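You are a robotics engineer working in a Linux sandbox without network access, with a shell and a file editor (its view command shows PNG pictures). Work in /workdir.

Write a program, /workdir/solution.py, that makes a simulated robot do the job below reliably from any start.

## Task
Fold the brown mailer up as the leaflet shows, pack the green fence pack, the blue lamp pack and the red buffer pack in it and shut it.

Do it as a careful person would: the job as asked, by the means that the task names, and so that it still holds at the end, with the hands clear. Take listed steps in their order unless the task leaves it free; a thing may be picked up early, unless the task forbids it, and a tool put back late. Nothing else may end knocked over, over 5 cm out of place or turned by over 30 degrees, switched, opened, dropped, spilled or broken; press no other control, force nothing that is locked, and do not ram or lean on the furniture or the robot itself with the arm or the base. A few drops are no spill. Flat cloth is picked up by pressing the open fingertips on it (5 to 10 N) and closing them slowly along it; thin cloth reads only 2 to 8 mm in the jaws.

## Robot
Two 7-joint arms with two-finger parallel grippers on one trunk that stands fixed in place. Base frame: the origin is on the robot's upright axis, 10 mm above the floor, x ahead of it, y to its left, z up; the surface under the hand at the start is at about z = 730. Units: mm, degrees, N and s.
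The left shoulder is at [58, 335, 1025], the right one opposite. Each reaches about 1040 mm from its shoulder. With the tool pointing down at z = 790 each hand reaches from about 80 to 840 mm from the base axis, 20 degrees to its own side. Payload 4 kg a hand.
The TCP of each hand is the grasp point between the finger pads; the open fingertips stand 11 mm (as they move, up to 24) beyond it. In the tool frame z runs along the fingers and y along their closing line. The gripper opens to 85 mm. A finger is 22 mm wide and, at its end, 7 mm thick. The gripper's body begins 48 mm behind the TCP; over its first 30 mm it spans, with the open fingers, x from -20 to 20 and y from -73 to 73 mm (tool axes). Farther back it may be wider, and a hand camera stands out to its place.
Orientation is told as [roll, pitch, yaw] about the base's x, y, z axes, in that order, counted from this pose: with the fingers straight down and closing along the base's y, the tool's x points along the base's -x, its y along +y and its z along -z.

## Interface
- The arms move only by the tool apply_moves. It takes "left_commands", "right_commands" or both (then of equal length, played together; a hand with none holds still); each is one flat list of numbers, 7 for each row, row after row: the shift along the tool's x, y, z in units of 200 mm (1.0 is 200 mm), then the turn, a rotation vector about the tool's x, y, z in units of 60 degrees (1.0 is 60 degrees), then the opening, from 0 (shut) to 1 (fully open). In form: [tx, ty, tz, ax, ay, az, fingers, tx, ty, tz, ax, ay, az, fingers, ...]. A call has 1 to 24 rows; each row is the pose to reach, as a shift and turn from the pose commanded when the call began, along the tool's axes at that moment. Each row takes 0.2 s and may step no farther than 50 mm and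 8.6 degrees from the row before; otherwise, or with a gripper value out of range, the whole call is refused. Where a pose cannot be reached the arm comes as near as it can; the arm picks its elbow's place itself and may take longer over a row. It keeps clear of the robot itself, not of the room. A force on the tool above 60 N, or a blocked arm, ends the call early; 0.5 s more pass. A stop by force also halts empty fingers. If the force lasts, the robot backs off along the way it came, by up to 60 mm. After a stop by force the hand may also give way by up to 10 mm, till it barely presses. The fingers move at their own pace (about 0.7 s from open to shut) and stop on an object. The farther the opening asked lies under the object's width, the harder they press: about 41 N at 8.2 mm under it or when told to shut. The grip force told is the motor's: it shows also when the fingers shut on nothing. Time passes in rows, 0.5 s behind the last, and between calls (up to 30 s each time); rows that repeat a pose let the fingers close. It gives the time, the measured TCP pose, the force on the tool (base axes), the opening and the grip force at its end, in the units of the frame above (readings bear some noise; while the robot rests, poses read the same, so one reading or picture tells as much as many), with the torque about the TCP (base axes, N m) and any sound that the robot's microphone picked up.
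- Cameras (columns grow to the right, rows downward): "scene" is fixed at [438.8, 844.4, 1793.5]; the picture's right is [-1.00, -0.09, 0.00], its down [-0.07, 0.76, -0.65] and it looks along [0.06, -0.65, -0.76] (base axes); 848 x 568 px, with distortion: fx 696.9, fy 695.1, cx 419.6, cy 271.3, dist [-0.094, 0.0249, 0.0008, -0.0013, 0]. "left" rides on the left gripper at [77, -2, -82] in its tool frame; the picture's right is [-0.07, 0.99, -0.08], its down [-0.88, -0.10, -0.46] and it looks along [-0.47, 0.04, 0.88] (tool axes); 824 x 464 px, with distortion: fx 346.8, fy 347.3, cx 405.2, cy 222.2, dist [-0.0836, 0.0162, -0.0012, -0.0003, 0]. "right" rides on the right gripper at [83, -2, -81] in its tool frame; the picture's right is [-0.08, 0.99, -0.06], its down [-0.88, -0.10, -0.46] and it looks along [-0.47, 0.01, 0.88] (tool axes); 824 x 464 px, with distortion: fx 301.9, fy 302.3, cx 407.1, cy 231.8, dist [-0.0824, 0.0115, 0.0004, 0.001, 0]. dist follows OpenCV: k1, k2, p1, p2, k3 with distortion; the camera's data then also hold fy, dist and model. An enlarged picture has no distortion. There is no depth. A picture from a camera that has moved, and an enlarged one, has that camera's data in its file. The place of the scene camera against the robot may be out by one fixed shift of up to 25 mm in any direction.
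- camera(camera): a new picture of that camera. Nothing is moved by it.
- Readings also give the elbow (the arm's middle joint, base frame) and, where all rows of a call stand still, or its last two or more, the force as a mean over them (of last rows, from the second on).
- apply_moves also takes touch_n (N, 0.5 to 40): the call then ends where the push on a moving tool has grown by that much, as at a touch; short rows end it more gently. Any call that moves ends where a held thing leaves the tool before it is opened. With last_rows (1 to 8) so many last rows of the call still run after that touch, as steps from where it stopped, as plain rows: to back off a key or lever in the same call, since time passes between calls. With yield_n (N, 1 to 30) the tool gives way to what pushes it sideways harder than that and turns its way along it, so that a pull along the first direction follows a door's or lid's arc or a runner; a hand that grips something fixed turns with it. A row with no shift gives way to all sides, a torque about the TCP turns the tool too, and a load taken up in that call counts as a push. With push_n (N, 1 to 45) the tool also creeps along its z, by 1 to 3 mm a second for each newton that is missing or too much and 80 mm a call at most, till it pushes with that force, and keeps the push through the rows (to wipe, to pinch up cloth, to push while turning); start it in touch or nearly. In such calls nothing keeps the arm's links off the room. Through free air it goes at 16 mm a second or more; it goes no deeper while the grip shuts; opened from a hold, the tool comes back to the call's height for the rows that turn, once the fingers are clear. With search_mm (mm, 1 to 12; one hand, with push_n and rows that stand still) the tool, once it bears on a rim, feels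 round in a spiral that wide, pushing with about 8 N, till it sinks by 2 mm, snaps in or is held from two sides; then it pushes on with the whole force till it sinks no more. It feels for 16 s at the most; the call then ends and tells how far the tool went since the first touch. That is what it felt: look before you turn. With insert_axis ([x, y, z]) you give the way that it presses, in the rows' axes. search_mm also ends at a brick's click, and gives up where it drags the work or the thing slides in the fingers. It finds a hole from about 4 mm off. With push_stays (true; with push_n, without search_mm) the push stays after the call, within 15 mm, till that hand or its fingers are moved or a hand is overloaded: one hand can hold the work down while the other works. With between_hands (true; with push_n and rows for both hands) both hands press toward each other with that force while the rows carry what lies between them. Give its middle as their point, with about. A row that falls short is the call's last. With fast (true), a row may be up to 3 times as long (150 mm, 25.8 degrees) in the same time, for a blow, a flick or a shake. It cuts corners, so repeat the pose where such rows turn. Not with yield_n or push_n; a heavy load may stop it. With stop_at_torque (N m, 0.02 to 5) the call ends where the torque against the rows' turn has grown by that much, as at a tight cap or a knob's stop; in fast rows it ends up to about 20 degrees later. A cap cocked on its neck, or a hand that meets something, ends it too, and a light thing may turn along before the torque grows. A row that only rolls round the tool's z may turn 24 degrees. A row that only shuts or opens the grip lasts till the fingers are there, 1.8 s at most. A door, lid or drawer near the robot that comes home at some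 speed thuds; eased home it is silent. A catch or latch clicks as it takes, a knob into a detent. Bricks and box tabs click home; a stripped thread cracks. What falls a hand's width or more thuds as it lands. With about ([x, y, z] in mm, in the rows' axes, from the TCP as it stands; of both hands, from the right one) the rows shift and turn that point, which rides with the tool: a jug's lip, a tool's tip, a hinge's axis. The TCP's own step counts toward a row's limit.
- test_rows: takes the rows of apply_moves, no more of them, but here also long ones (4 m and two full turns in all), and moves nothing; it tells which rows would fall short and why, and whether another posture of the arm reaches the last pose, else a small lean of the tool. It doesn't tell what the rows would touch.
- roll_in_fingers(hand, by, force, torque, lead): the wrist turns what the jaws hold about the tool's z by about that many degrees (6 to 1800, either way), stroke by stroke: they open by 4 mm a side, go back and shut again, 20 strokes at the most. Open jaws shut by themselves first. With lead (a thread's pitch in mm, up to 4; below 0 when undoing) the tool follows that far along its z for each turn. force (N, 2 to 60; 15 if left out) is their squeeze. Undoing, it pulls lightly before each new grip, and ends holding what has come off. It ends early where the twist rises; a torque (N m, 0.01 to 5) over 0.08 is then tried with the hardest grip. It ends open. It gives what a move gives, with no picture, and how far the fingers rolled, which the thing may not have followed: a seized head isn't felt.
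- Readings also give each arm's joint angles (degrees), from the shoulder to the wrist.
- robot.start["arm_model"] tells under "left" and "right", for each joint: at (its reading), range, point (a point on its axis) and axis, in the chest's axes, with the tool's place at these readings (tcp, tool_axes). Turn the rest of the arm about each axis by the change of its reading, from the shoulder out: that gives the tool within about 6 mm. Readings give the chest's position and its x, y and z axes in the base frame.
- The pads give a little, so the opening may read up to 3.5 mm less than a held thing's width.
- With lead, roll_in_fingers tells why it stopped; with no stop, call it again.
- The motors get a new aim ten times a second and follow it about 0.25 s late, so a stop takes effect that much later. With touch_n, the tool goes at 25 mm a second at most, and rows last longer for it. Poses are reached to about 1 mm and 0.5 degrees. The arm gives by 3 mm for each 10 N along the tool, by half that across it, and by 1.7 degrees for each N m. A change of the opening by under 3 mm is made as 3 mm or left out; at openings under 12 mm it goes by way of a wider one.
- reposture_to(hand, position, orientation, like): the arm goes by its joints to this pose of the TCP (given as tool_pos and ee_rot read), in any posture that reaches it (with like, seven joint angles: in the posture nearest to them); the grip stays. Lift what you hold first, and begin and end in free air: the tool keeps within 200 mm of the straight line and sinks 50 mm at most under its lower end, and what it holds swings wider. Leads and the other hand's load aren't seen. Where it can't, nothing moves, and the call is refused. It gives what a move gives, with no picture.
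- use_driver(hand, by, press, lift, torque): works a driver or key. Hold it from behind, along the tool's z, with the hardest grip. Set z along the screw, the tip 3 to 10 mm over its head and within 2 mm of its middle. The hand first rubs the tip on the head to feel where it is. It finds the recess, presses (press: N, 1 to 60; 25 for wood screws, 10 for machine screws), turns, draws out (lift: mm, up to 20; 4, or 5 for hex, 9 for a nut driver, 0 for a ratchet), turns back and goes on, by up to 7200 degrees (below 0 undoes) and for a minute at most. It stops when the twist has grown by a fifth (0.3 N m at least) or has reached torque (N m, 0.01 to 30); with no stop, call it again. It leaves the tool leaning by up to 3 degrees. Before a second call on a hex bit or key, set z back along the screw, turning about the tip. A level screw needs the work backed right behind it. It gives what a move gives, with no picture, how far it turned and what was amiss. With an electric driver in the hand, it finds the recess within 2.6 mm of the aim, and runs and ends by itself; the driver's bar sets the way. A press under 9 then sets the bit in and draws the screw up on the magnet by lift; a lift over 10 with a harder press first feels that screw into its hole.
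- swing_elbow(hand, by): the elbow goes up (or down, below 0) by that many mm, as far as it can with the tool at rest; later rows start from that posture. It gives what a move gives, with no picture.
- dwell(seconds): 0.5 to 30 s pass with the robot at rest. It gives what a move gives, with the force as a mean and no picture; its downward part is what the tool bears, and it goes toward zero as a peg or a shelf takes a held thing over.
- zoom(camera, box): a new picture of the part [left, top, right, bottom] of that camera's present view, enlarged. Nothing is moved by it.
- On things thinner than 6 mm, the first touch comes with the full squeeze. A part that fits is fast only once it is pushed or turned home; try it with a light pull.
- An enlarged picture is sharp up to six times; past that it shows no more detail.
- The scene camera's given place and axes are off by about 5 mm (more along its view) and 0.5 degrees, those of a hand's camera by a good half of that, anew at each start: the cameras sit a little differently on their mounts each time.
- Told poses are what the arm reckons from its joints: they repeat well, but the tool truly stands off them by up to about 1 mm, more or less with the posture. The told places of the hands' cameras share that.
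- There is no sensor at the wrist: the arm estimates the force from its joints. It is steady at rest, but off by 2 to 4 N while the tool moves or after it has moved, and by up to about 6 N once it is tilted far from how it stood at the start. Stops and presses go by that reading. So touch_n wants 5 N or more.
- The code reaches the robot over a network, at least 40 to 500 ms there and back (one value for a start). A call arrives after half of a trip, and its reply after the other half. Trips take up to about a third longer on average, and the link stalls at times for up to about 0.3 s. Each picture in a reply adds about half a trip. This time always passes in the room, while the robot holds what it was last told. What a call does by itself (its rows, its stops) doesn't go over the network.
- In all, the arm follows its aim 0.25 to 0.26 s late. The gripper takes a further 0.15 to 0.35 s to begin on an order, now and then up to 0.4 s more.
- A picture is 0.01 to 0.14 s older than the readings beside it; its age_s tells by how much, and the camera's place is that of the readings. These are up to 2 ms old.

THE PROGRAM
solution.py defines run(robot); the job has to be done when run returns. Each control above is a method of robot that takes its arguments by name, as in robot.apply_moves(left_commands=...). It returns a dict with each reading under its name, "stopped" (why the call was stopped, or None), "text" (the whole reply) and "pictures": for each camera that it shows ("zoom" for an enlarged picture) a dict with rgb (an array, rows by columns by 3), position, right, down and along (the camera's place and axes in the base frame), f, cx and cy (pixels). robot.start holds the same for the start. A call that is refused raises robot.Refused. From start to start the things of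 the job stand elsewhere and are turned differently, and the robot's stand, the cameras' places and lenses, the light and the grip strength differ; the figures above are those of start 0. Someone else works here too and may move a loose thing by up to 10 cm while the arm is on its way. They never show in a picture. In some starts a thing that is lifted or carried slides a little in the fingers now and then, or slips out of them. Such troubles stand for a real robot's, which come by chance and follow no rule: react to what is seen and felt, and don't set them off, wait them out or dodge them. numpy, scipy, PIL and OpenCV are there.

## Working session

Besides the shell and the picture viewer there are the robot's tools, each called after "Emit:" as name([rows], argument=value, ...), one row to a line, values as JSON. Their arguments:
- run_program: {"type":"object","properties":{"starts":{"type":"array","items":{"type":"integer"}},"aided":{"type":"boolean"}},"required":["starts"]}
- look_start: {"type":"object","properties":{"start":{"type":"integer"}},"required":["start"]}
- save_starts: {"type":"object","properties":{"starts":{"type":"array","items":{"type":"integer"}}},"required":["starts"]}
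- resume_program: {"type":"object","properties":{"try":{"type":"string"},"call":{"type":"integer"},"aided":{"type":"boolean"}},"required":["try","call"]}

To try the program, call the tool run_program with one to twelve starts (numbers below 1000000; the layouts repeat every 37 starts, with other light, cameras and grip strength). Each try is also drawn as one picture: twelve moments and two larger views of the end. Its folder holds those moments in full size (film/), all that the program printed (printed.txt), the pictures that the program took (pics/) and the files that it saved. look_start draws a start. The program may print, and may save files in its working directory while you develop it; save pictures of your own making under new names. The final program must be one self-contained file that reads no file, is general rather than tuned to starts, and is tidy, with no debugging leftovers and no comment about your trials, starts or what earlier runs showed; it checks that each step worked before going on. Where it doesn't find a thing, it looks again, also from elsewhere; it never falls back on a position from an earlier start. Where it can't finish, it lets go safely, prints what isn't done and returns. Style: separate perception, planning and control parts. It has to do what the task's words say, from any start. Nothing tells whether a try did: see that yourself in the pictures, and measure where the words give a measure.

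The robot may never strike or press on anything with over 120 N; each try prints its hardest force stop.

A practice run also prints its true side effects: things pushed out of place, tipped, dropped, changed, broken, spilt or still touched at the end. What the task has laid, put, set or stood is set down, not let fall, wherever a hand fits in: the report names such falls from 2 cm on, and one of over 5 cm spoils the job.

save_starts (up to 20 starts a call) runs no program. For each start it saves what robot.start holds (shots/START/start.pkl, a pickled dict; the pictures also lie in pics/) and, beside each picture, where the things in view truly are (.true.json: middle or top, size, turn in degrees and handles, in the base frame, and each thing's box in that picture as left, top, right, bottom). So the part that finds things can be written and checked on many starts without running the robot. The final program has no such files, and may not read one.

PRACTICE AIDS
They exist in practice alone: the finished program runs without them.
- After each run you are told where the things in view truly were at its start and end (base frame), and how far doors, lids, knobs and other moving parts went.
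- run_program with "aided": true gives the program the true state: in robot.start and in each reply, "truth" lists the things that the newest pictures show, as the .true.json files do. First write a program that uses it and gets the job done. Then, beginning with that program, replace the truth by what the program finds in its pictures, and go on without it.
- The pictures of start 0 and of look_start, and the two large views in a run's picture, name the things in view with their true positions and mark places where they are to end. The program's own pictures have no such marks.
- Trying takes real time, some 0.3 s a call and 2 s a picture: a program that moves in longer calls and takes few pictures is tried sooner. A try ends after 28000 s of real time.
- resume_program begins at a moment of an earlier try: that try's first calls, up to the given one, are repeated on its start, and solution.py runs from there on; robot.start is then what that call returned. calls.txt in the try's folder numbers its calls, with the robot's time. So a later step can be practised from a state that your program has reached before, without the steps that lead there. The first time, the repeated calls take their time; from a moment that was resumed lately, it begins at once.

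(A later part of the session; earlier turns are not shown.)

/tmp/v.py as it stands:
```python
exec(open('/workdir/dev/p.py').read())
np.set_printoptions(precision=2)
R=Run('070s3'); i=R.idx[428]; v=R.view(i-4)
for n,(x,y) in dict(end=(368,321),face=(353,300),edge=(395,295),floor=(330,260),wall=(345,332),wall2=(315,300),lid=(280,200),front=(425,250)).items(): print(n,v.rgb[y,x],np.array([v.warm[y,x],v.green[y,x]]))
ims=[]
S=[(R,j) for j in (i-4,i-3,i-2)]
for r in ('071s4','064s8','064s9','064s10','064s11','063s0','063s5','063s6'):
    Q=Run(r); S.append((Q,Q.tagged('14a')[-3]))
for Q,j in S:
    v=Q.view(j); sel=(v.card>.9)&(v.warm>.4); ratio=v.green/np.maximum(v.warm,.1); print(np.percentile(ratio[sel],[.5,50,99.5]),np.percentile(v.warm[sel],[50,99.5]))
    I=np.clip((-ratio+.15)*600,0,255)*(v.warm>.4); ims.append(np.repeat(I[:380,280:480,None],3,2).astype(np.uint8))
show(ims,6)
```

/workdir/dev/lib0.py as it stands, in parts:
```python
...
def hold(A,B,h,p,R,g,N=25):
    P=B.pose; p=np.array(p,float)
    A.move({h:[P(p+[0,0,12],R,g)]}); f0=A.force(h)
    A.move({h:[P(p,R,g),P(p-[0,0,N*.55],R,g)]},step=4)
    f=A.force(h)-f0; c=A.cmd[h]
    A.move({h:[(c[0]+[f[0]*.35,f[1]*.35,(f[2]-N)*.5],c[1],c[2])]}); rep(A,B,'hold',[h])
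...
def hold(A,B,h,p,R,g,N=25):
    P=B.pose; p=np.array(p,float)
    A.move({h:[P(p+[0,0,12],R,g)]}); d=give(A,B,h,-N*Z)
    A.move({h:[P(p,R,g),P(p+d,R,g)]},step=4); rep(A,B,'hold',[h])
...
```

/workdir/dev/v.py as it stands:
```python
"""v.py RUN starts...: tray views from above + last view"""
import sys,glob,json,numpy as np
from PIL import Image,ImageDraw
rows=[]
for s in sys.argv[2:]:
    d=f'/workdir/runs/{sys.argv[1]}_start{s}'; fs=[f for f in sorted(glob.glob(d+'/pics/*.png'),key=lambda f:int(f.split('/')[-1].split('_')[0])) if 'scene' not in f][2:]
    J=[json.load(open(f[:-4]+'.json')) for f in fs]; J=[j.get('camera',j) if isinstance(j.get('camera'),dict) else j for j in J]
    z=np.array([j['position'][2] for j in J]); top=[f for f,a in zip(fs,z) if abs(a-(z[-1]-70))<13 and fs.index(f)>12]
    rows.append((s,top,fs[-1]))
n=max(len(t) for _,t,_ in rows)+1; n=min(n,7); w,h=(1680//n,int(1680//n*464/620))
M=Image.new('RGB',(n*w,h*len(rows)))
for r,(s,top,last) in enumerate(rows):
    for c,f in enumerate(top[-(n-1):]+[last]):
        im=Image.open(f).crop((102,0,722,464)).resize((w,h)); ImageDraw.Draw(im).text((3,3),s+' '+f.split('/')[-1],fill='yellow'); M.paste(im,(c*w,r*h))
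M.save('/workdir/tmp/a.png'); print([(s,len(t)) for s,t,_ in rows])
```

Emit:
run_program(starts=[33,26,27], aided=true)

```text
start 33: the program ran to its end; ended at 101 s after 43 calls; force stops 0; side effects: none; picture: runs/094_start33/film.png
truly, at the start (base frame, mm): brown mailer middle [580.0, 186.0, 742.0], turned -137.0 degrees; green fence pack middle [413.0, 438.0, 749.0], turned -108.0 degrees; brown mailer inside top [582.0, 183.0, 744.0], turned -137.0 degrees; blue lamp pack middle [596.0, -233.0, 749.0], turned 78.0 degrees; red buffer pack middle [505.0, 454.0, 749.0], turned 100.0 degrees; brown mailer right inner wall middle [426.0, 41.0, 742.0], turned to 0.0 degrees (shut 90.0, open 0.0); brown mailer right wall top middle [452.0, 66.0, 742.0], turned to 0.0 degrees (shut 90.0, open 0.0); brown mailer right outer wall middle [479.0, 91.0, 742.0], turned to 0.0 degrees (shut 90.0, open 0.0); blue plug middle [547.0, 613.0, 747.0], turned 134.0 degrees; yellow plug middle [579.0, 610.0, 747.0], turned 137.0 degrees; brown mailer right front ear middle [419.0, 167.0, 742.0], turned to -0.0 degrees (shut 90.0, open 0.0); brown mailer right back ear middle [551.0, 27.0, 742.0], turned to 0.0 degrees (shut 90.0, open 0.0); red plug middle [629.0, 599.0, 747.0], turned -157.0 degrees; green plug middle [653.0, 627.0, 747.0], turned 165.0 degrees; brown mailer left front ear middle [608.0, 345.0, 742.0], turned to -0.0 degrees (shut 90.0, open 0.0); brown mailer right lid wing middle [626.0, -35.0, 742.0], turned to 0.0 degrees (shut 90.0, open 0.0)
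truly, at the end (base frame, mm): brown mailer middle [582.0, 186.0, 742.0], turned -138.0 degrees; green fence pack middle [413.0, 438.0, 749.0], turned -108.0 degrees; brown mailer inside top [585.0, 182.0, 744.0], turned -138.0 degrees; blue lamp pack middle [596.0, -233.0, 749.0], turned 78.0 degrees; red buffer pack middle [505.0, 454.0, 749.0], turned 100.0 degrees; brown mailer left front ear middle [632.0, 323.0, 775.0], turned to -0.8 degrees (shut 90.0, open 0.0); brown mailer right lid wing middle [625.0, -37.0, 743.0], turned to 0.0 degrees (shut 90.0, open 0.0); brown mailer right back ear middle [551.0, 27.0, 743.0], turned to 0.0 degrees (shut 90.0, open 0.0); brown mailer front wall middle [537.0, 235.0, 776.0], turned to 84.1 degrees (shut 90.0, open 0.0); brown mailer lid middle [712.0, 43.0, 742.0], turned to -0.0 degrees (shut 90.0, open 0.0); brown mailer left wall top middle [712.0, 304.0, 743.0], turned to -0.0 degrees (shut 90.0, open 0.0); brown mailer left outer wall middle [684.0, 279.0, 743.0], turned to 0.0 degrees (shut 90.0, open 0.0); brown mailer back wall middle [648.0, 113.0, 743.0], turned to 0.0 degrees (shut 90.0, open 0.0); brown mailer left inner wall middle [738.0, 328.0, 743.0], turned to -0.0 degrees (shut 90.0, open 0.0); brown mailer right outer wall middle [480.0, 92.0, 743.0], turned to 0.0 degrees (shut 90.0, open 0.0); brown mailer right wall top middle [453.0, 67.0, 743.0], turned to -0.0 degrees (shut 90.0, open 0.0)
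truly, parts that move: brown mailer right inner wall turns from 90 (shut) to 0 (open) degrees: 0 at the start, 0 to 0 on the way, -0 at the end; brown mailer right wall top turns from 90 (shut) to 0 (open) degrees: 0 at the start, 0 to 0 on the way, -0 at the end; brown mailer right outer wall turns from 90 (shut) to 0 (open) degrees: 0 at the start, 0 to 0 on the way, 0 at the end; brown mailer right front ear turns from 90 (shut) to 0 (open) degrees: -0 at the start, -14.3 to -0 on the way, -0.8 at the end; brown mailer right back ear turns from 90 (shut) to 0 (open) degrees: 0 at the start, 0 to 0 on the way, 0 at the end; brown mailer left front ear turns from 90 (shut) to 0 (open) degrees: -0 at the start, -14.3 to -0 on the way, -0.8 at the end; brown mailer right lid wing turns from 90 (shut) to 0 (open) degrees: 0 at the start, 0 to 0 on the way, 0 at the end; brown mailer front wall turns from 90 (shut) to 0 (open) degrees: 0 at the start, 0 to 141.8 on the way, 84.1 at the end
x=580 y=185 yaw=-136 L=209 W=128 H=68 [-0.5 -0.6  1.1  0.5  0.9  0.9]
 1a@43 F=84 ;The mailer is folded, packed and shut.

start 26: the program ran to its end; ended at 88 s after 44 calls; force stops 0; side effects: none; picture: runs/094_start26/film.png
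truly, at the start (base frame, mm): brown mailer middle [605.0, -34.0, 750.0], turned -91.0 degrees; green fence pack middle [412.0, -400.0, 757.0], turned -82.0 degrees; brown mailer inside top [609.0, -34.0, 751.0], turned -91.0 degrees; blue lamp pack middle [628.0, 285.0, 756.0], turned -107.0 degrees; red buffer pack middle [491.0, 295.0, 756.0], turned -133.0 degrees; brown mailer left inner wall middle [609.0, 177.0, 750.0], turned to 0.0 degrees (shut 90.0, open 0.0); brown mailer left front ear middle [512.0, 91.0, 750.0], turned to -0.0 degrees (shut 90.0, open 0.0); brown mailer left wall top middle [609.0, 139.0, 750.0], turned to 0.0 degrees (shut 90.0, open 0.0); brown mailer right front ear middle [508.0, -155.0, 750.0], turned to -0.0 degrees (shut 90.0, open 0.0); brown mailer left outer wall middle [608.0, 100.0, 750.0], turned to -0.0 degrees (shut 90.0, open 0.0); brown mailer front wall middle [509.0, -32.0, 750.0], turned to 0.0 degrees (shut 90.0, open 0.0); brown mailer right outer wall middle [603.0, -168.0, 750.0], turned to -0.0 degrees (shut 90.0, open 0.0); brown mailer right wall top middle [602.0, -207.0, 750.0], turned to 0.0 degrees (shut 90.0, open 0.0); blue plug middle [704.0, 321.0, 755.0], turned 46.0 degrees; brown mailer right inner wall middle [601.0, -245.0, 750.0], turned to 0.0 degrees (shut 90.0, open 0.0); brown mailer left back ear middle [703.0, 87.0, 750.0], turned to 0.0 degrees (shut 90.0, open 0.0)
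truly, at the end (base frame, mm): brown mailer middle [608.0, -32.0, 750.0], turned -93.0 degrees; green fence pack middle [412.0, -400.0, 757.0], turned -82.0 degrees; brown mailer inside top [612.0, -32.0, 751.0], turned -93.0 degrees; blue lamp pack middle [628.0, 285.0, 756.0], turned -107.0 degrees; red buffer pack middle [491.0, 295.0, 756.0], turned -133.0 degrees; brown mailer left front ear middle [548.0, 93.0, 783.0], turned to -1.0 degrees (shut 90.0, open 0.0); brown mailer left inner wall middle [618.0, 178.0, 750.0], turned to -0.0 degrees (shut 90.0, open 0.0); brown mailer right inner wall middle [598.0, -243.0, 750.0], turned to -0.0 degrees (shut 90.0, open 0.0); brown mailer right front ear middle [537.0, -152.0, 783.0], turned to -1.0 degrees (shut 90.0, open 0.0); brown mailer left wall top middle [616.0, 140.0, 750.0], turned to -0.0 degrees (shut 90.0, open 0.0); brown mailer right wall top middle [600.0, -205.0, 750.0], turned to -0.0 degrees (shut 90.0, open 0.0); brown mailer left outer wall middle [615.0, 102.0, 750.0], turned to 0.0 degrees (shut 90.0, open 0.0); brown mailer right outer wall middle [602.0, -166.0, 750.0], turned to 0.0 degrees (shut 90.0, open 0.0); brown mailer right back ear middle [698.0, -159.0, 750.0], turned to 0.0 degrees (shut 90.0, open 0.0); blue plug middle [704.0, 321.0, 755.0], turned 46.0 degrees; brown mailer left back ear middle [709.0, 86.0, 750.0], turned to 0.0 degrees (shut 90.0, open 0.0)
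truly, parts that move: brown mailer left inner wall turns from 90 (shut) to 0 (open) degrees: 0 at the start, 0 to 0 on the way, -0 at the end; brown mailer left front ear turns from 90 (shut) to 0 (open) degrees: -0 at the start, -12.5 to -0 on the way, -1 at the end; brown mailer left wall top turns from 90 (shut) to 0 (open) degrees: 0 at the start, 0 to 0 on the way, -0 at the end; brown mailer right front ear turns from 90 (shut) to 0 (open) degrees: -0 at the start, -12.5 to -0 on the way, -1 at the end; brown mailer left outer wall turns from 90 (shut) to 0 (open) degrees: -0 at the start, -0 to -0 on the way, 0 at the end; brown mailer front wall turns from 90 (shut) to 0 (open) degrees: 0 at the start, 0 to 141.1 on the way, 83.6 at the end; brown mailer right outer wall turns from 90 (shut) to 0 (open) degrees: -0 at the start, -0 to -0 on the way, 0 at the end; brown mailer right wall top turns from 90 (shut) to 0 (open) degrees: 0 at the start, 0 to 0 on the way, -0 at the end
x=605 y=-34 yaw=-91 L=197 W=123 H=71 [ 0.4  0.3 -0.   0.  -0.1 -0. ]
 1a@44 F=84 ;The mailer is folded, packed and shut.

start 27: the program ran to its end; ended at 84 s after 42 calls; force stops 0; side effects: none; picture: runs/094_start27/film.png
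truly, at the start (base frame, mm): brown mailer middle [530.0, -172.0, 744.0], turned -117.0 degrees; green fence pack middle [497.0, 185.0, 751.0], turned -93.0 degrees; brown mailer inside top [534.0, -174.0, 746.0], turned -117.0 degrees; blue lamp pack middle [617.0, 159.0, 751.0], turned -99.0 degrees; red buffer pack middle [382.0, -503.0, 751.0], turned -89.0 degrees; brown mailer right outer wall middle [464.0, -299.0, 744.0], turned to 0.0 degrees (shut 90.0, open 0.0); brown mailer right wall top middle [447.0, -332.0, 744.0], turned to 0.0 degrees (shut 90.0, open 0.0); brown mailer right front ear middle [384.0, -247.0, 744.0], turned to -0.0 degrees (shut 90.0, open 0.0); brown mailer right inner wall middle [430.0, -365.0, 744.0], turned to 0.0 degrees (shut 90.0, open 0.0); brown mailer right back ear middle [552.0, -335.0, 744.0], turned to 0.0 degrees (shut 90.0, open 0.0); brown mailer left front ear middle [508.0, -10.0, 744.0], turned to -0.0 degrees (shut 90.0, open 0.0); brown mailer front wall middle [445.0, -128.0, 744.0], turned to 0.0 degrees (shut 90.0, open 0.0); brown mailer back wall middle [615.0, -217.0, 744.0], turned to -0.0 degrees (shut 90.0, open 0.0); brown mailer right lid wing middle [642.0, -369.0, 744.0], turned to 0.0 degrees (shut 90.0, open 0.0); brown mailer lid middle [699.0, -260.0, 744.0], turned to -0.0 degrees (shut 90.0, open 0.0); brown mailer left outer wall middle [596.0, -45.0, 744.0], turned to 0.0 degrees (shut 90.0, open 0.0)
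truly, at the end (base frame, mm): brown mailer middle [534.0, -172.0, 744.0], turned -119.0 degrees; green fence pack middle [497.0, 185.0, 751.0], turned -93.0 degrees; brown mailer inside top [537.0, -174.0, 746.0], turned -119.0 degrees; blue lamp pack middle [617.0, 159.0, 751.0], turned -99.0 degrees; red buffer pack middle [382.0, -503.0, 751.0], turned -89.0 degrees; brown mailer left front ear middle [540.0, -23.0, 777.0], turned to -0.9 degrees (shut 90.0, open 0.0); brown mailer right back ear middle [552.0, -335.0, 744.0], turned to 0.0 degrees (shut 90.0, open 0.0); brown mailer right lid wing middle [641.0, -372.0, 744.0], turned to 0.0 degrees (shut 90.0, open 0.0); brown mailer left inner wall middle [639.0, 18.0, 744.0], turned to -0.0 degrees (shut 90.0, open 0.0); brown mailer left wall top middle [621.0, -14.0, 744.0], turned to -0.0 degrees (shut 90.0, open 0.0); brown mailer right wall top middle [447.0, -330.0, 744.0], turned to -0.0 degrees (shut 90.0, open 0.0); brown mailer right inner wall middle [429.0, -362.0, 744.0], turned to -0.0 degrees (shut 90.0, open 0.0); brown mailer left outer wall middle [603.0, -46.0, 744.0], turned to 0.0 degrees (shut 90.0, open 0.0); brown mailer right outer wall middle [465.0, -298.0, 744.0], turned to 0.0 degrees (shut 90.0, open 0.0); brown mailer right front ear middle [411.0, -257.0, 777.0], turned to -0.9 degrees (shut 90.0, open 0.0); brown mailer front wall middle [476.0, -140.0, 778.0], turned to 83.0 degrees (shut 90.0, open 0.0)
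truly, parts that move: brown mailer right outer wall turns from 90 (shut) to 0 (open) degrees: 0 at the start, 0 to 0 on the way, 0 at the end; brown mailer right wall top turns from 90 (shut) to 0 (open) degrees: 0 at the start, 0 to 0 on the way, -0 at the end; brown mailer right front ear turns from 90 (shut) to 0 (open) degrees: -0 at the start, -10.6 to -0 on the way, -0.9 at the end; brown mailer right inner wall turns from 90 (shut) to 0 (open) degrees: 0 at the start, 0 to 0 on the way, -0 at the end; brown mailer right back ear turns from 90 (shut) to 0 (open) degrees: 0 at the start, 0 to 0 on the way, 0 at the end; brown mailer left front ear turns from 90 (shut) to 0 (open) degrees: -0 at the start, -10.6 to -0 on the way, -0.9 at the end; brown mailer front wall turns from 90 (shut) to 0 (open) degrees: 0 at the start, 0 to 140.1 on the way, 83 at the end; brown mailer back wall turns from 90 (shut) to 0 (open) degrees: -0 at the start, -0 to -0 on the way, -0 at the end
x=531 y=-172 yaw=-118 L=219 W=125 H=68 [ 0.5  0.   0.3 -0.5 -0.1  0.6]
 1a@42 F=83 ;The mailer is folded, packed and shut.
```

```bash
cd /workdir && dev/mk final; awk 'length>120' solution.py; rm -rf tmp/src_095; cp -r src tmp/src_095; cp solution.py tmp/final_095.py
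grep -n -i "start [0-9]\|trial\|debug\|pickle\|open(" solution.py | head
```

```text
283:                    trial = {**state, key: state[key] + sign * step / 2 ** level}
284:                    score = overlap(trial, views)
286:                        state, best = trial, score
356:        def misfit(trial):
357:            posed = posed_panels(trial)
359:                ((view.project(edge_points(view, posed, edges), trial) - edges.pixel) * edges.normal).sum(1) - offsets
```

Emit:
run_program(starts=[1143,1127,1138,1140,1129,1125])

```text
start 1143: the program ran to its end; ended at 888 s after 395 calls; force stops 0; side effects: none; picture: runs/095_start1143/film.png
truly, at the start (base frame, mm): brown mailer middle [580.0, 186.0, 742.0], turned -137.0 degrees; green fence pack middle [413.0, 438.0, 749.0], turned -108.0 degrees; brown mailer inside top [582.0, 183.0, 744.0], turned -137.0 degrees; blue lamp pack middle [596.0, -233.0, 749.0], turned 78.0 degrees; red buffer pack middle [505.0, 454.0, 749.0], turned 100.0 degrees; blue plug middle [547.0, 613.0, 747.0], turned 134.0 degrees; yellow plug middle [579.0, 610.0, 747.0], turned 137.0 degrees; red plug middle [629.0, 599.0, 747.0], turned -157.0 degrees; green plug middle [653.0, 627.0, 747.0], turned 165.0 degrees; brown mailer left front ear middle [608.0, 345.0, 742.0], turned to -0.0 degrees (shut 90.0, open 0.0); brown mailer right inner wall middle [426.0, 41.0, 742.0], turned to 0.0 degrees (shut 90.0, open 0.0); brown mailer right wall top middle [452.0, 66.0, 742.0], turned to 0.0 degrees (shut 90.0, open 0.0); brown mailer left inner wall middle [733.0, 332.0, 742.0], turned to 0.0 degrees (shut 90.0, open 0.0); brown mailer right outer wall middle [479.0, 91.0, 742.0], turned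 to 0.0 degrees (shut 90.0, open 0.0); brown mailer left wall top middle [707.0, 307.0, 742.0], turned to 0.0 degrees (shut 90.0, open 0.0); brown mailer front wall middle [513.0, 257.0, 742.0], turned to 0.0 degrees (shut 90.0, open 0.0)
truly, at the end (base frame, mm): brown mailer left wall top middle [514.0, 176.0, 810.0], turned to 90.4 degrees (shut 90.0, open 0.0); brown mailer right wall top middle [505.0, -27.0, 810.0], turned to 93.7 degrees (shut 90.0, open 0.0); brown mailer left outer wall middle [514.0, 179.0, 776.0], turned to 89.6 degrees (shut 90.0, open 0.0); brown mailer left lid wing middle [515.0, 166.0, 783.0], turned to 92.6 degrees (shut 90.0, open 0.0); brown mailer right outer wall middle [505.0, -30.0, 776.0], turned to 89.6 degrees (shut 90.0, open 0.0); brown mailer right lid wing middle [507.0, -17.0, 783.0], turned to 92.7 degrees (shut 90.0, open 0.0); brown mailer left inner wall middle [514.0, 172.0, 777.0], turned to 89.0 degrees (shut 90.0, open 0.0); brown mailer right inner wall middle [505.0, -23.0, 776.0], turned to 85.7 degrees (shut 90.0, open 0.0); brown mailer lid middle [510.0, 74.0, 807.0], turned to 91.0 degrees (shut 90.0, open 0.0); brown mailer back wall middle [573.0, 72.0, 776.0], turned to 91.1 degrees (shut 90.0, open 0.0); brown mailer front wall middle [445.0, 77.0, 776.0], turned to 89.2 degrees (shut 90.0, open 0.0); brown mailer tuck flap middle [448.0, 77.0, 775.0], turned to 88.6 degrees (shut 90.0, open 0.0); blue plug middle [547.0, 613.0, 747.0], turned 134.0 degrees; yellow plug middle [579.0, 610.0, 747.0], turned 137.0 degrees; red plug middle [629.0, 599.0, 747.0], turned -157.0 degrees; green t-shirt middle [837.0, -326.0, 773.0], its own corners (two of the hem, then the upper outer ends) [[913.0, -304.0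, 742.0], [845.0, -328.0, 742.0], [767.0, -242.0, 742.0], [908.0, -388.0, 742.0]], the middle of its top edge [751.0, -324.0, 746.0], 20% lying open
truly, parts that move: brown mailer left front ear turns from 90 (shut) to 0 (open) degrees: -0 at the start, -14.8 to 153.3 on the way, 89.6 at the end; brown mailer right inner wall turns from 90 (shut) to 0 (open) degrees: 0 at the start, 0 to 99.1 on the way, 85.7 at the end; brown mailer right wall top turns from 90 (shut) to 0 (open) degrees: 0 at the start, 0 to 99.5 on the way, 93.7 at the end; brown mailer left inner wall turns from 90 (shut) to 0 (open) degrees: 0 at the start, -0.3 to 101.1 on the way, 89 at the end; brown mailer right outer wall turns from 90 (shut) to 0 (open) degrees: 0 at the start, 0 to 90.4 on the way, 89.6 at the end; brown mailer left wall top turns from 90 (shut) to 0 (open) degrees: 0 at the start, 0 to 96.7 on the way, 90.4 at the end; brown mailer front wall turns from 90 (shut) to 0 (open) degrees: 0 at the start, 0 to 142.1 on the way, 89.2 at the end; brown mailer right front ear turns from 90 (shut) to 0 (open) degrees: -0 at the start, -14.8 to 151.7 on the way, 89.6 at the end
find the mailer
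fold the front wall up
lift the back wall
fold the back wall up
square the mailer up
fold the left ears in
fold the right ears in
lift the left wall
lift the right wall
square the mailer up
lock one side wall
lock the other side wall
put the green pack in
put the blue pack in
put the red pack in
fold the tuck flap
fold the left wing
fold the right wing
shut the lid
The mailer is folded, packed and shut.

start 1127: the program ran to its end; ended at 923 s after 412 calls; force stops 0; side effects: none; picture: runs/095_start1127/film.png
truly, at the start (base frame, mm): brown mailer middle [382.0, -165.0, 734.0], turned -80.0 degrees; green fence pack middle [392.0, 198.0, 741.0], turned -137.0 degrees; brown mailer inside top [386.0, -164.0, 735.0], turned -80.0 degrees; blue lamp pack middle [318.0, -463.0, 741.0], turned 86.0 degrees; red buffer pack middle [503.0, 160.0, 740.0], turned 79.0 degrees; brown mailer left back ear middle [451.0, -23.0, 734.0], turned to 0.0 degrees (shut 90.0, open 0.0); brown mailer left lid wing middle [545.0, -17.0, 734.0], turned to 0.0 degrees (shut 90.0, open 0.0); brown mailer left wall top middle [351.0, 5.0, 734.0], turned to 0.0 degrees (shut 90.0, open 0.0); brown mailer left inner wall middle [345.0, 41.0, 734.0], turned to 0.0 degrees (shut 90.0, open 0.0); brown mailer left outer wall middle [358.0, -31.0, 734.0], turned to -0.0 degrees (shut 90.0, open 0.0); brown mailer back wall middle [475.0, -148.0, 734.0], turned to -0.0 degrees (shut 90.0, open 0.0); brown mailer lid middle [566.0, -131.0, 734.0], turned to -0.0 degrees (shut 90.0, open 0.0); brown mailer left front ear middle [268.0, -56.0, 734.0], turned to -0.0 degrees (shut 90.0, open 0.0); blue plug middle [597.0, 247.0, 739.0], turned 43.0 degrees;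 brown mailer tuck flap middle [654.0, -116.0, 734.0], turned to -0.0 degrees (shut 90.0, open 0.0); brown mailer right inner wall middle [419.0, -370.0, 734.0], turned to 0.0 degrees (shut 90.0, open 0.0)
truly, at the end (base frame, mm): brown mailer left wall top middle [488.0, 41.0, 800.0], turned to 93.4 degrees (shut 90.0, open 0.0); brown mailer right wall top middle [503.0, -158.0, 800.0], turned to 91.5 degrees (shut 90.0, open 0.0); brown mailer left outer wall middle [488.0, 45.0, 767.0], turned to 89.6 degrees (shut 90.0, open 0.0); brown mailer right outer wall middle [503.0, -161.0, 767.0], turned to 89.6 degrees (shut 90.0, open 0.0); brown mailer left lid wing middle [490.0, 32.0, 774.0], turned to 92.7 degrees (shut 90.0, open 0.0); brown mailer right lid wing middle [504.0, -148.0, 774.0], turned to 93.2 degrees (shut 90.0, open 0.0); brown mailer left inner wall middle [488.0, 37.0, 767.0], turned to 86.0 degrees (shut 90.0, open 0.0); brown mailer right inner wall middle [503.0, -154.0, 767.0], turned to 87.9 degrees (shut 90.0, open 0.0); blue plug middle [597.0, 247.0, 739.0], turned 43.0 degrees; brown mailer lid middle [496.0, -58.0, 798.0], turned to 91.1 degrees (shut 90.0, open 0.0); yellow plug middle [642.0, 282.0, 739.0], turned 122.0 degrees; red plug middle [662.0, 263.0, 739.0], turned 136.0 degrees; brown mailer back wall middle [556.0, -54.0, 767.0], turned to 91.1 degrees (shut 90.0, open 0.0); brown mailer front wall middle [434.0, -63.0, 767.0], turned to 89.2 degrees (shut 90.0, open 0.0); brown mailer tuck flap middle [437.0, -63.0, 766.0], turned to 88.6 degrees (shut 90.0, open 0.0); green plug middle [720.0, 281.0, 739.0], turned 93.0 degrees
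truly, parts that move: brown mailer left back ear turns from 90 (shut) to 0 (open) degrees: 0 at the start, -7.9 to 149.2 on the way, 89.6 at the end; brown mailer left lid wing turns from 90 (shut) to 0 (open) degrees: 0 at the start, 0 to 156.5 on the way, 92.7 at the end; brown mailer left wall top turns from 90 (shut) to 0 (open) degrees: 0 at the start, 0 to 99.4 on the way, 93.4 at the end; brown mailer left inner wall turns from 90 (shut) to 0 (open) degrees: 0 at the start, 0 to 99.7 on the way, 86 at the end; brown mailer left outer wall turns from 90 (shut) to 0 (open) degrees: -0 at the start, -0.1 to 90.3 on the way, 89.6 at the end; brown mailer back wall turns from 90 (shut) to 0 (open) degrees: -0 at the start, -0.2 to 139.9 on the way, 91.1 at the end; brown mailer lid turns from 90 (shut) to 0 (open) degrees: -0 at the start, -3.1 to 91.1 on the way, 91.1 at the end; brown mailer left front ear turns from 90 (shut) to 0 (open) degrees: -0 at the start, -12 to 149.6 on the way, 89.5 at the end
find the mailer
fold the front wall up
lift the back wall
fold the back wall up
square the mailer up
fold the left ears in
fold the right ears in
lift the left wall
lift the right wall
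square the mailer up
lock one side wall
lock the other side wall
put the green pack in
put the blue pack in
put the red pack in
fold the tuck flap
fold the left wing
fold the right wing
shut the lid
The mailer is folded, packed and shut.

start 1138: the program ran to its end; ended at 827 s after 415 calls; force stops 0; side effects: none; picture: runs/095_start1138/film.png
truly, at the start (base frame, mm): brown mailer middle [567.0, 44.0, 748.0], turned -94.0 degrees; green fence pack middle [475.0, -337.0, 755.0], turned -72.0 degrees; brown mailer inside top [572.0, 44.0, 749.0], turned -94.0 degrees; blue lamp pack middle [507.0, 390.0, 754.0], turned -92.0 degrees; red buffer pack middle [628.0, 390.0, 754.0], turned -84.0 degrees; brown mailer right front ear middle [456.0, -85.0, 748.0], turned to -0.0 degrees (shut 90.0, open 0.0); brown mailer right outer wall middle [556.0, -102.0, 748.0], turned to 0.0 degrees (shut 90.0, open 0.0); brown mailer right wall top middle [553.0, -141.0, 748.0], turned to 0.0 degrees (shut 90.0, open 0.0); brown mailer right inner wall middle [551.0, -180.0, 748.0], turned to 0.0 degrees (shut 90.0, open 0.0); brown mailer front wall middle [465.0, 52.0, 748.0], turned to 0.0 degrees (shut 90.0, open 0.0); brown mailer left front ear middle [476.0, 188.0, 748.0], turned to -0.0 degrees (shut 90.0, open 0.0); brown mailer left inner wall middle [584.0, 268.0, 748.0], turned to 0.0 degrees (shut 90.0, open 0.0); brown mailer left wall top middle [581.0, 229.0, 748.0], turned to 0.0 degrees (shut 90.0, open 0.0); brown mailer right back ear middle [658.0, -100.0, 748.0], turned to 0.0 degrees (shut 90.0, open 0.0); brown mailer left outer wall middle [578.0, 190.0, 748.0], turned to 0.0 degrees (shut 90.0, open 0.0); brown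 mailer back wall middle [670.0, 36.0, 748.0], turned to -0.0 degrees (shut 90.0, open 0.0)
truly, at the end (base frame, mm): brown mailer right wall top middle [516.0, -71.0, 819.0], turned to 92.6 degrees (shut 90.0, open 0.0); brown mailer left wall top middle [495.0, 142.0, 819.0], turned to 93.4 degrees (shut 90.0, open 0.0); brown mailer right outer wall middle [517.0, -75.0, 784.0], turned to 89.6 degrees (shut 90.0, open 0.0); brown mailer right lid wing middle [516.0, -62.0, 790.0], turned to 92.8 degrees (shut 90.0, open 0.0); brown mailer left outer wall middle [495.0, 146.0, 784.0], turned to 89.6 degrees (shut 90.0, open 0.0); brown mailer left lid wing middle [497.0, 133.0, 790.0], turned to 91.7 degrees (shut 90.0, open 0.0); brown mailer right inner wall middle [516.0, -68.0, 784.0], turned to 86.8 degrees (shut 90.0, open 0.0); brown mailer left inner wall middle [495.0, 138.0, 784.0], turned to 86.1 degrees (shut 90.0, open 0.0); brown mailer lid middle [506.0, 35.0, 817.0], turned to 90.9 degrees (shut 90.0, open 0.0); brown mailer back wall middle [572.0, 42.0, 784.0], turned to 91.1 degrees (shut 90.0, open 0.0); brown mailer front wall middle [438.0, 29.0, 783.0], turned to 89.3 degrees (shut 90.0, open 0.0); brown mailer tuck flap middle [441.0, 29.0, 782.0], turned to 88.7 degrees (shut 90.0, open 0.0); blue plug middle [717.0, 412.0, 753.0], turned 72.0 degrees; red plug middle [790.0, 439.0, 753.0], turned 80.0 degrees; yellow plug middle [761.0, 479.0, 753.0], turned 115.0 degrees; green t-shirt middle [679.0, -517.0, 778.0], its own corners (two of the hem, then the upper outer ends) [[758.0, -521.0, 748.0], [685.0, -521.0, 747.0], [642.0, -413.0, 747.0], [724.0, -599.0, 747.0]], the middle of its top edge [599.0, -484.0, 751.0], 20% lying open
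truly, parts that move: brown mailer right front ear turns from 90 (shut) to 0 (open) degrees: -0 at the start, -14.9 to 151.1 on the way, 89.6 at the end; brown mailer right outer wall turns from 90 (shut) to 0 (open) degrees: 0 at the start, -0.1 to 90.3 on the way, 89.6 at the end; brown mailer right wall top turns from 90 (shut) to 0 (open) degrees: 0 at the start, 0 to 99.4 on the way, 92.6 at the end; brown mailer right inner wall turns from 90 (shut) to 0 (open) degrees: 0 at the start, 0 to 99.2 on the way, 86.8 at the end; brown mailer front wall turns from 90 (shut) to 0 (open) degrees: 0 at the start, 0 to 142.3 on the way, 89.3 at the end; brown mailer left front ear turns from 90 (shut) to 0 (open) degrees: -0 at the start, -14.9 to 151.2 on the way, 89.6 at the end; brown mailer left inner wall turns from 90 (shut) to 0 (open) degrees: 0 at the start, 0 to 99.7 on the way, 86.1 at the end; brown mailer left wall top turns from 90 (shut) to 0 (open) degrees: 0 at the start, 0 to 99.8 on the way, 93.4 at the end
find the mailer
fold the front wall up
lift the back wall
fold the back wall up
square the mailer up
fold the left ears in
fold the right ears in
lift the left wall
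lift the right wall
square the mailer up
lock one side wall
lock the other side wall
put the green pack in
  interrupted: something is in the way
put the blue pack in
put the red pack in
fold the tuck flap
fold the left wing
fold the right wing
shut the lid
The mailer is folded, packed and shut.

start 1140: the program ran to its end; ended at 882 s after 411 calls; force stops 0; side effects: none; picture: runs/095_start1140/film.png
truly, at the start (base frame, mm): brown mailer middle [512.0, -108.0, 738.0], turned -106.0 degrees; green fence pack middle [444.0, 231.0, 745.0], turned -92.0 degrees; brown mailer inside top [516.0, -109.0, 739.0], turned -106.0 degrees; blue lamp pack middle [314.0, -416.0, 744.0], turned -115.0 degrees; red buffer pack middle [550.0, 230.0, 744.0], turned -121.0 degrees; brown mailer right back ear middle [570.0, -262.0, 738.0], turned to 0.0 degrees (shut 90.0, open 0.0); brown mailer right outer wall middle [473.0, -245.0, 738.0], turned to 0.0 degrees (shut 90.0, open 0.0); brown mailer right wall top middle [462.0, -282.0, 738.0], turned to 0.0 degrees (shut 90.0, open 0.0); brown mailer right inner wall middle [451.0, -319.0, 738.0], turned to 0.0 degrees (shut 90.0, open 0.0); brown mailer right lid wing middle [668.0, -279.0, 738.0], turned to 0.0 degrees (shut 90.0, open 0.0); brown mailer back wall middle [607.0, -135.0, 738.0], turned to -0.0 degrees (shut 90.0, open 0.0); brown mailer left inner wall middle [572.0, 104.0, 738.0], turned to 0.0 degrees (shut 90.0, open 0.0); brown mailer right front ear middle [381.0, -208.0, 738.0], turned to -0.0 degrees (shut 90.0, open 0.0); brown mailer left wall top middle [561.0, 67.0, 738.0], turned to 0.0 degrees (shut 90.0, open 0.0); brown mailer lid middle [701.0, -161.0, 738.0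], turned to -0.0 degrees (shut 90.0, open 0.0); blue plug middle [613.0, 278.0, 743.0], turned 38.0 degrees
truly, at the end (base frame, mm): brown mailer right wall top middle [509.0, -128.0, 809.0], turned to 93.3 degrees (shut 90.0, open 0.0); brown mailer left wall top middle [494.0, 80.0, 809.0], turned to 93.0 degrees (shut 90.0, open 0.0); brown mailer right outer wall middle [509.0, -131.0, 773.0], turned to 89.6 degrees (shut 90.0, open 0.0); brown mailer left outer wall middle [494.0, 83.0, 773.0], turned to 89.6 degrees (shut 90.0, open 0.0); brown mailer left lid wing middle [496.0, 70.0, 780.0], turned to 92.9 degrees (shut 90.0, open 0.0); brown mailer right lid wing middle [509.0, -118.0, 780.0], turned to 93.4 degrees (shut 90.0, open 0.0); brown mailer right inner wall middle [509.0, -124.0, 773.0], turned to 86.1 degrees (shut 90.0, open 0.0); brown mailer left inner wall middle [495.0, 76.0, 773.0], turned to 86.4 degrees (shut 90.0, open 0.0); blue plug middle [613.0, 278.0, 743.0], turned 38.0 degrees; brown mailer lid middle [502.0, -24.0, 806.0], turned to 91.0 degrees (shut 90.0, open 0.0); brown mailer back wall middle [565.0, -20.0, 773.0], turned to 91.1 degrees (shut 90.0, open 0.0); yellow plug middle [692.0, 297.0, 743.0], turned 26.0 degrees; brown mailer front wall middle [438.0, -28.0, 773.0], turned to 89.3 degrees (shut 90.0, open 0.0); brown mailer tuck flap middle [441.0, -28.0, 772.0], turned to 88.6 degrees (shut 90.0, open 0.0); red plug middle [747.0, 255.0, 743.0], turned 73.0 degrees; green plug middle [795.0, 266.0, 743.0], turned 138.0 degrees
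truly, parts that move: brown mailer right back ear turns from 90 (shut) to 0 (open) degrees: 0 at the start, -7.4 to 151.2 on the way, 89.6 at the end; brown mailer right outer wall turns from 90 (shut) to 0 (open) degrees: 0 at the start, -0.1 to 90.3 on the way, 89.6 at the end; brown mailer right wall top turns from 90 (shut) to 0 (open) degrees: 0 at the start, 0 to 99.5 on the way, 93.3 at the end; brown mailer right inner wall turns from 90 (shut) to 0 (open) degrees: 0 at the start, 0 to 99.6 on the way, 86.1 at the end; brown mailer right lid wing turns from 90 (shut) to 0 (open) degrees: 0 at the start, 0 to 156.7 on the way, 93.4 at the end; brown mailer back wall turns from 90 (shut) to 0 (open) degrees: -0 at the start, -0 to 139.6 on the way, 91.1 at the end; brown mailer left inner wall turns from 90 (shut) to 0 (open) degrees: 0 at the start, -0.1 to 97.9 on the way, 86.4 at the end; brown mailer right front ear turns from 90 (shut) to 0 (open) degrees: -0 at the start, -14.8 to 150.3 on the way, 89.6 at the end
find the mailer
fold the front wall up
lift the back wall
fold the back wall up
square the mailer up
fold the left ears in
fold the right ears in
lift the left wall
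lift the right wall
square the mailer up
lock one side wall
lock the other side wall
put the green pack in
put the blue pack in
put the red pack in
fold the tuck flap
fold the left wing
fold the right wing
shut the lid
The mailer is folded, packed and shut.

start 1129: the program ran to its end; ended at 926 s after 445 calls; force stops 0; side effects: none; picture: runs/095_start1129/film.png
truly, at the start (base frame, mm): brown mailer middle [515.0, -13.0, 743.0], turned -103.0 degrees; green fence pack middle [534.0, -325.0, 749.0], turned 155.0 degrees; brown mailer inside top [519.0, -14.0, 744.0], turned -103.0 degrees; blue lamp pack middle [382.0, 306.0, 750.0], turned 89.0 degrees; red buffer pack middle [464.0, 337.0, 749.0], turned -88.0 degrees; brown mailer left inner wall middle [563.0, 195.0, 743.0], turned to 0.0 degrees (shut 90.0, open 0.0); brown mailer left wall top middle [555.0, 160.0, 743.0], turned to 0.0 degrees (shut 90.0, open 0.0); brown mailer left front ear middle [448.0, 139.0, 743.0], turned to -0.0 degrees (shut 90.0, open 0.0); brown mailer left outer wall middle [546.0, 123.0, 743.0], turned to 0.0 degrees (shut 90.0, open 0.0); brown mailer right wall top middle [475.0, -185.0, 743.0], turned to 0.0 degrees (shut 90.0, open 0.0); brown mailer right outer wall middle [484.0, -149.0, 743.0], turned to 0.0 degrees (shut 90.0, open 0.0); brown mailer right front ear middle [388.0, -119.0, 743.0], turned to -0.0 degrees (shut 90.0, open 0.0); brown mailer right inner wall middle [467.0, -220.0, 743.0], turned to 0.0 degrees (shut 90.0, open 0.0); blue plug middle [546.0, 464.0, 748.0], turned 102.0 degrees; brown mailer left back ear middle [641.0, 94.0, 743.0], turned to 0.0 degrees (shut 90.0, open 0.0); brown mailer right back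 ear middle [582.0, -164.0, 743.0], turned to 0.0 degrees (shut 90.0, open 0.0)
truly, at the end (base frame, mm): brown mailer left wall top middle [484.0, 115.0, 810.0], turned to 92.8 degrees (shut 90.0, open 0.0); brown mailer right wall top middle [489.0, -90.0, 810.0], turned to 92.1 degrees (shut 90.0, open 0.0); brown mailer left outer wall middle [484.0, 118.0, 777.0], turned to 89.6 degrees (shut 90.0, open 0.0); brown mailer left lid wing middle [485.0, 105.0, 783.0], turned to 93.4 degrees (shut 90.0, open 0.0); brown mailer right outer wall middle [489.0, -94.0, 777.0], turned to 89.6 degrees (shut 90.0, open 0.0); brown mailer right lid wing middle [490.0, -81.0, 783.0], turned to 93.0 degrees (shut 90.0, open 0.0); brown mailer left inner wall middle [484.0, 111.0, 777.0], turned to 86.6 degrees (shut 90.0, open 0.0); brown mailer right inner wall middle [489.0, -87.0, 777.0], turned to 87.3 degrees (shut 90.0, open 0.0); brown mailer lid middle [486.0, 12.0, 808.0], turned to 90.9 degrees (shut 90.0, open 0.0); brown mailer back wall middle [552.0, 14.0, 777.0], turned to 91.1 degrees (shut 90.0, open 0.0); brown mailer front wall middle [419.0, 10.0, 776.0], turned to 89.2 degrees (shut 90.0, open 0.0); brown mailer tuck flap middle [422.0, 11.0, 775.0], turned to 88.8 degrees (shut 90.0, open 0.0); blue plug middle [546.0, 464.0, 748.0], turned 102.0 degrees; red plug middle [663.0, 429.0, 748.0], turned 36.0 degrees; yellow plug middle [578.0, 486.0, 748.0], turned 103.0 degrees; green plug middle [674.0, 473.0, 748.0], turned -87.0 degrees
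truly, parts that move: brown mailer left inner wall turns from 90 (shut) to 0 (open) degrees: 0 at the start, -0.1 to 99.6 on the way, 86.6 at the end; brown mailer left wall top turns from 90 (shut) to 0 (open) degrees: 0 at the start, 0 to 99.4 on the way, 92.8 at the end; brown mailer left front ear turns from 90 (shut) to 0 (open) degrees: -0 at the start, -13.9 to 150.2 on the way, 89.6 at the end; brown mailer left outer wall turns from 90 (shut) to 0 (open) degrees: 0 at the start, 0 to 90.3 on the way, 89.6 at the end; brown mailer right wall top turns from 90 (shut) to 0 (open) degrees: 0 at the start, -0.1 to 99.1 on the way, 92.1 at the end; brown mailer right outer wall turns from 90 (shut) to 0 (open) degrees: 0 at the start, 0 to 90.3 on the way, 89.6 at the end; brown mailer right front ear turns from 90 (shut) to 0 (open) degrees: -0 at the start, -13.9 to 151.1 on the way, 89.6 at the end; brown mailer right inner wall turns from 90 (shut) to 0 (open) degrees: 0 at the start, 0 to 99.9 on the way, 87.3 at the end
find the mailer
fold the front wall up
lift the back wall
fold the back wall up
square the mailer up
fold the left ears in
fold the right ears in
lift the left wall
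lift the right wall
square the mailer up
lock one side wall
lock the other side wall
put the green pack in
put the blue pack in
  interrupted: the left hand does not hold what it should
put the red pack in
fold the tuck flap
fold the left wing
fold the right wing
shut the lid
The mailer is folded, packed and shut.

start 1125: the program ran to its end; ended at 834 s after 441 calls; force stops 0; side effects: none; picture: runs/095_start1125/film.png
truly, at the start (base frame, mm): brown mailer middle [508.0, -9.0, 744.0], turned -111.0 degrees; green fence pack middle [467.0, -374.0, 751.0], turned 99.0 degrees; brown mailer inside top [512.0, -10.0, 746.0], turned -111.0 degrees; blue lamp pack middle [510.0, 301.0, 750.0], turned -112.0 degrees; red buffer pack middle [408.0, 262.0, 751.0], turned 73.0 degrees; brown mailer right back ear middle [552.0, -173.0, 744.0], turned to 0.0 degrees (shut 90.0, open 0.0); brown mailer right outer wall middle [454.0, -151.0, 744.0], turned to -0.0 degrees (shut 90.0, open 0.0); brown mailer right wall top middle [439.0, -190.0, 744.0], turned to 0.0 degrees (shut 90.0, open 0.0); brown mailer back wall middle [603.0, -45.0, 744.0], turned to -0.0 degrees (shut 90.0, open 0.0); brown mailer right inner wall middle [424.0, -229.0, 744.0], turned to 0.0 degrees (shut 90.0, open 0.0); brown mailer right lid wing middle [649.0, -203.0, 744.0], turned to 0.0 degrees (shut 90.0, open 0.0); brown mailer right front ear middle [366.0, -102.0, 744.0], turned to -0.0 degrees (shut 90.0, open 0.0); brown mailer left front ear middle [465.0, 155.0, 744.0], turned to -0.0 degrees (shut 90.0, open 0.0); brown mailer lid middle [695.0, -80.0, 744.0], turned to 0.0 degrees (shut 90.0, open 0.0); brown mailer left wall top middle [577.0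, 172.0, 744.0], turned to 0.0 degrees (shut 90.0, open 0.0); brown mailer left inner wall middle [592.0, 211.0, 744.0], turned to 0.0 degrees (shut 90.0, open 0.0)
truly, at the end (base frame, mm): brown mailer right wall top middle [521.0, -127.0, 821.0], turned to 92.5 degrees (shut 90.0, open 0.0); brown mailer left wall top middle [516.0, 92.0, 821.0], turned to 93.7 degrees (shut 90.0, open 0.0); brown mailer right outer wall middle [521.0, -130.0, 783.0], turned to 89.7 degrees (shut 90.0, open 0.0); brown mailer right lid wing middle [522.0, -117.0, 790.0], turned to 94.2 degrees (shut 90.0, open 0.0); brown mailer left outer wall middle [516.0, 96.0, 783.0], turned to 89.7 degrees (shut 90.0, open 0.0); brown mailer left lid wing middle [517.0, 83.0, 790.0], turned to 92.6 degrees (shut 90.0, open 0.0); brown mailer right inner wall middle [521.0, -123.0, 783.0], turned to 86.9 degrees (shut 90.0, open 0.0); brown mailer left inner wall middle [516.0, 88.0, 783.0], turned to 85.8 degrees (shut 90.0, open 0.0); brown mailer lid middle [519.0, -17.0, 819.0], turned to 91.2 degrees (shut 90.0, open 0.0); blue plug middle [539.0, 399.0, 749.0], turned 40.0 degrees; brown mailer back wall middle [580.0, -16.0, 783.0], turned to 91.0 degrees (shut 90.0, open 0.0); brown mailer front wall middle [456.0, -19.0, 783.0], turned to 89.3 degrees (shut 90.0, open 0.0); brown mailer tuck flap middle [459.0, -19.0, 782.0], turned to 88.5 degrees (shut 90.0, open 0.0); yellow plug middle [623.0, 417.0, 749.0], turned -111.0 degrees; red plug middle [669.0, 401.0, 749.0], turned 81.0 degrees; green plug middle [699.0, 420.0, 749.0], turned -130.0 degrees
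truly, parts that move: brown mailer right back ear turns from 90 (shut) to 0 (open) degrees: 0 at the start, -9.2 to 153.1 on the way, 89.6 at the end; brown mailer right outer wall turns from 90 (shut) to 0 (open) degrees: -0 at the start, -0.1 to 90.3 on the way, 89.7 at the end; brown mailer right wall top turns from 90 (shut) to 0 (open) degrees: 0 at the start, 0 to 99.5 on the way, 92.5 at the end; brown mailer back wall turns from 90 (shut) to 0 (open) degrees: -0 at the start, -0 to 140.5 on the way, 91 at the end; brown mailer right inner wall turns from 90 (shut) to 0 (open) degrees: 0 at the start, 0 to 99.8 on the way, 86.9 at the end; brown mailer right lid wing turns from 90 (shut) to 0 (open) degrees: 0 at the start, 0 to 158.1 on the way, 94.2 at the end; brown mailer right front ear turns from 90 (shut) to 0 (open) degrees: -0 at the start, -17.1 to 151 on the way, 89.6 at the end; brown mailer left front ear turns from 90 (shut) to 0 (open) degrees: -0 at the start, -17.1 to 151 on the way, 89.6 at the end
find the mailer
fold the front wall up
lift the back wall
fold the back wall up
square the mailer up
fold the left ears in
fold the right ears in
lift the left wall
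lift the right wall
square the mailer up
lock one side wall
lock the other side wall
put the green pack in
put the blue pack in
  interrupted: the left hand does not hold what it should
put the red pack in
fold the tuck flap
fold the left wing
fold the right wing
shut the lid
The mailer is folded, packed and shut.
```

```bash
cd /workdir
python3 dev/v.py 095 1143 1127 1138 1140 1129 1125; cp tmp/a.png tmp/b.png; ls runs/095_start1138/pics | grep png | tr '\n' ' ' | sed 's/.png//g; s/_left/L/g; s/_right/R/g'
```

```text
[('1143', 3), ('1127', 3), ('1138', 10), ('1140', 3), ('1129', 10), ('1125', 10)]
000L 000R 000_scene 005L 006R 009L 010R 012L 013R 016L 017R 019L 020R 053L 054R 083L 084R 099L 100R 102L 103R 105L 106R 118L 119R 137L 138R 155L 156R 174L 175R 194L 195R 208L 209R 243L 244R 272L 273R 275L 276R 281R 287R 289R 291R 293L 294R 296R 298L 299R 301R 304R 306R 308L 309R 311L 312R 314R 328R 330L 331R 333L 334R 337L 351L 353L 354R 356L 357R 359L 373L 375L 376R 399L 400R 416L 417R 434L 435R 457L 458R 460L 461R 463L 464R 
```

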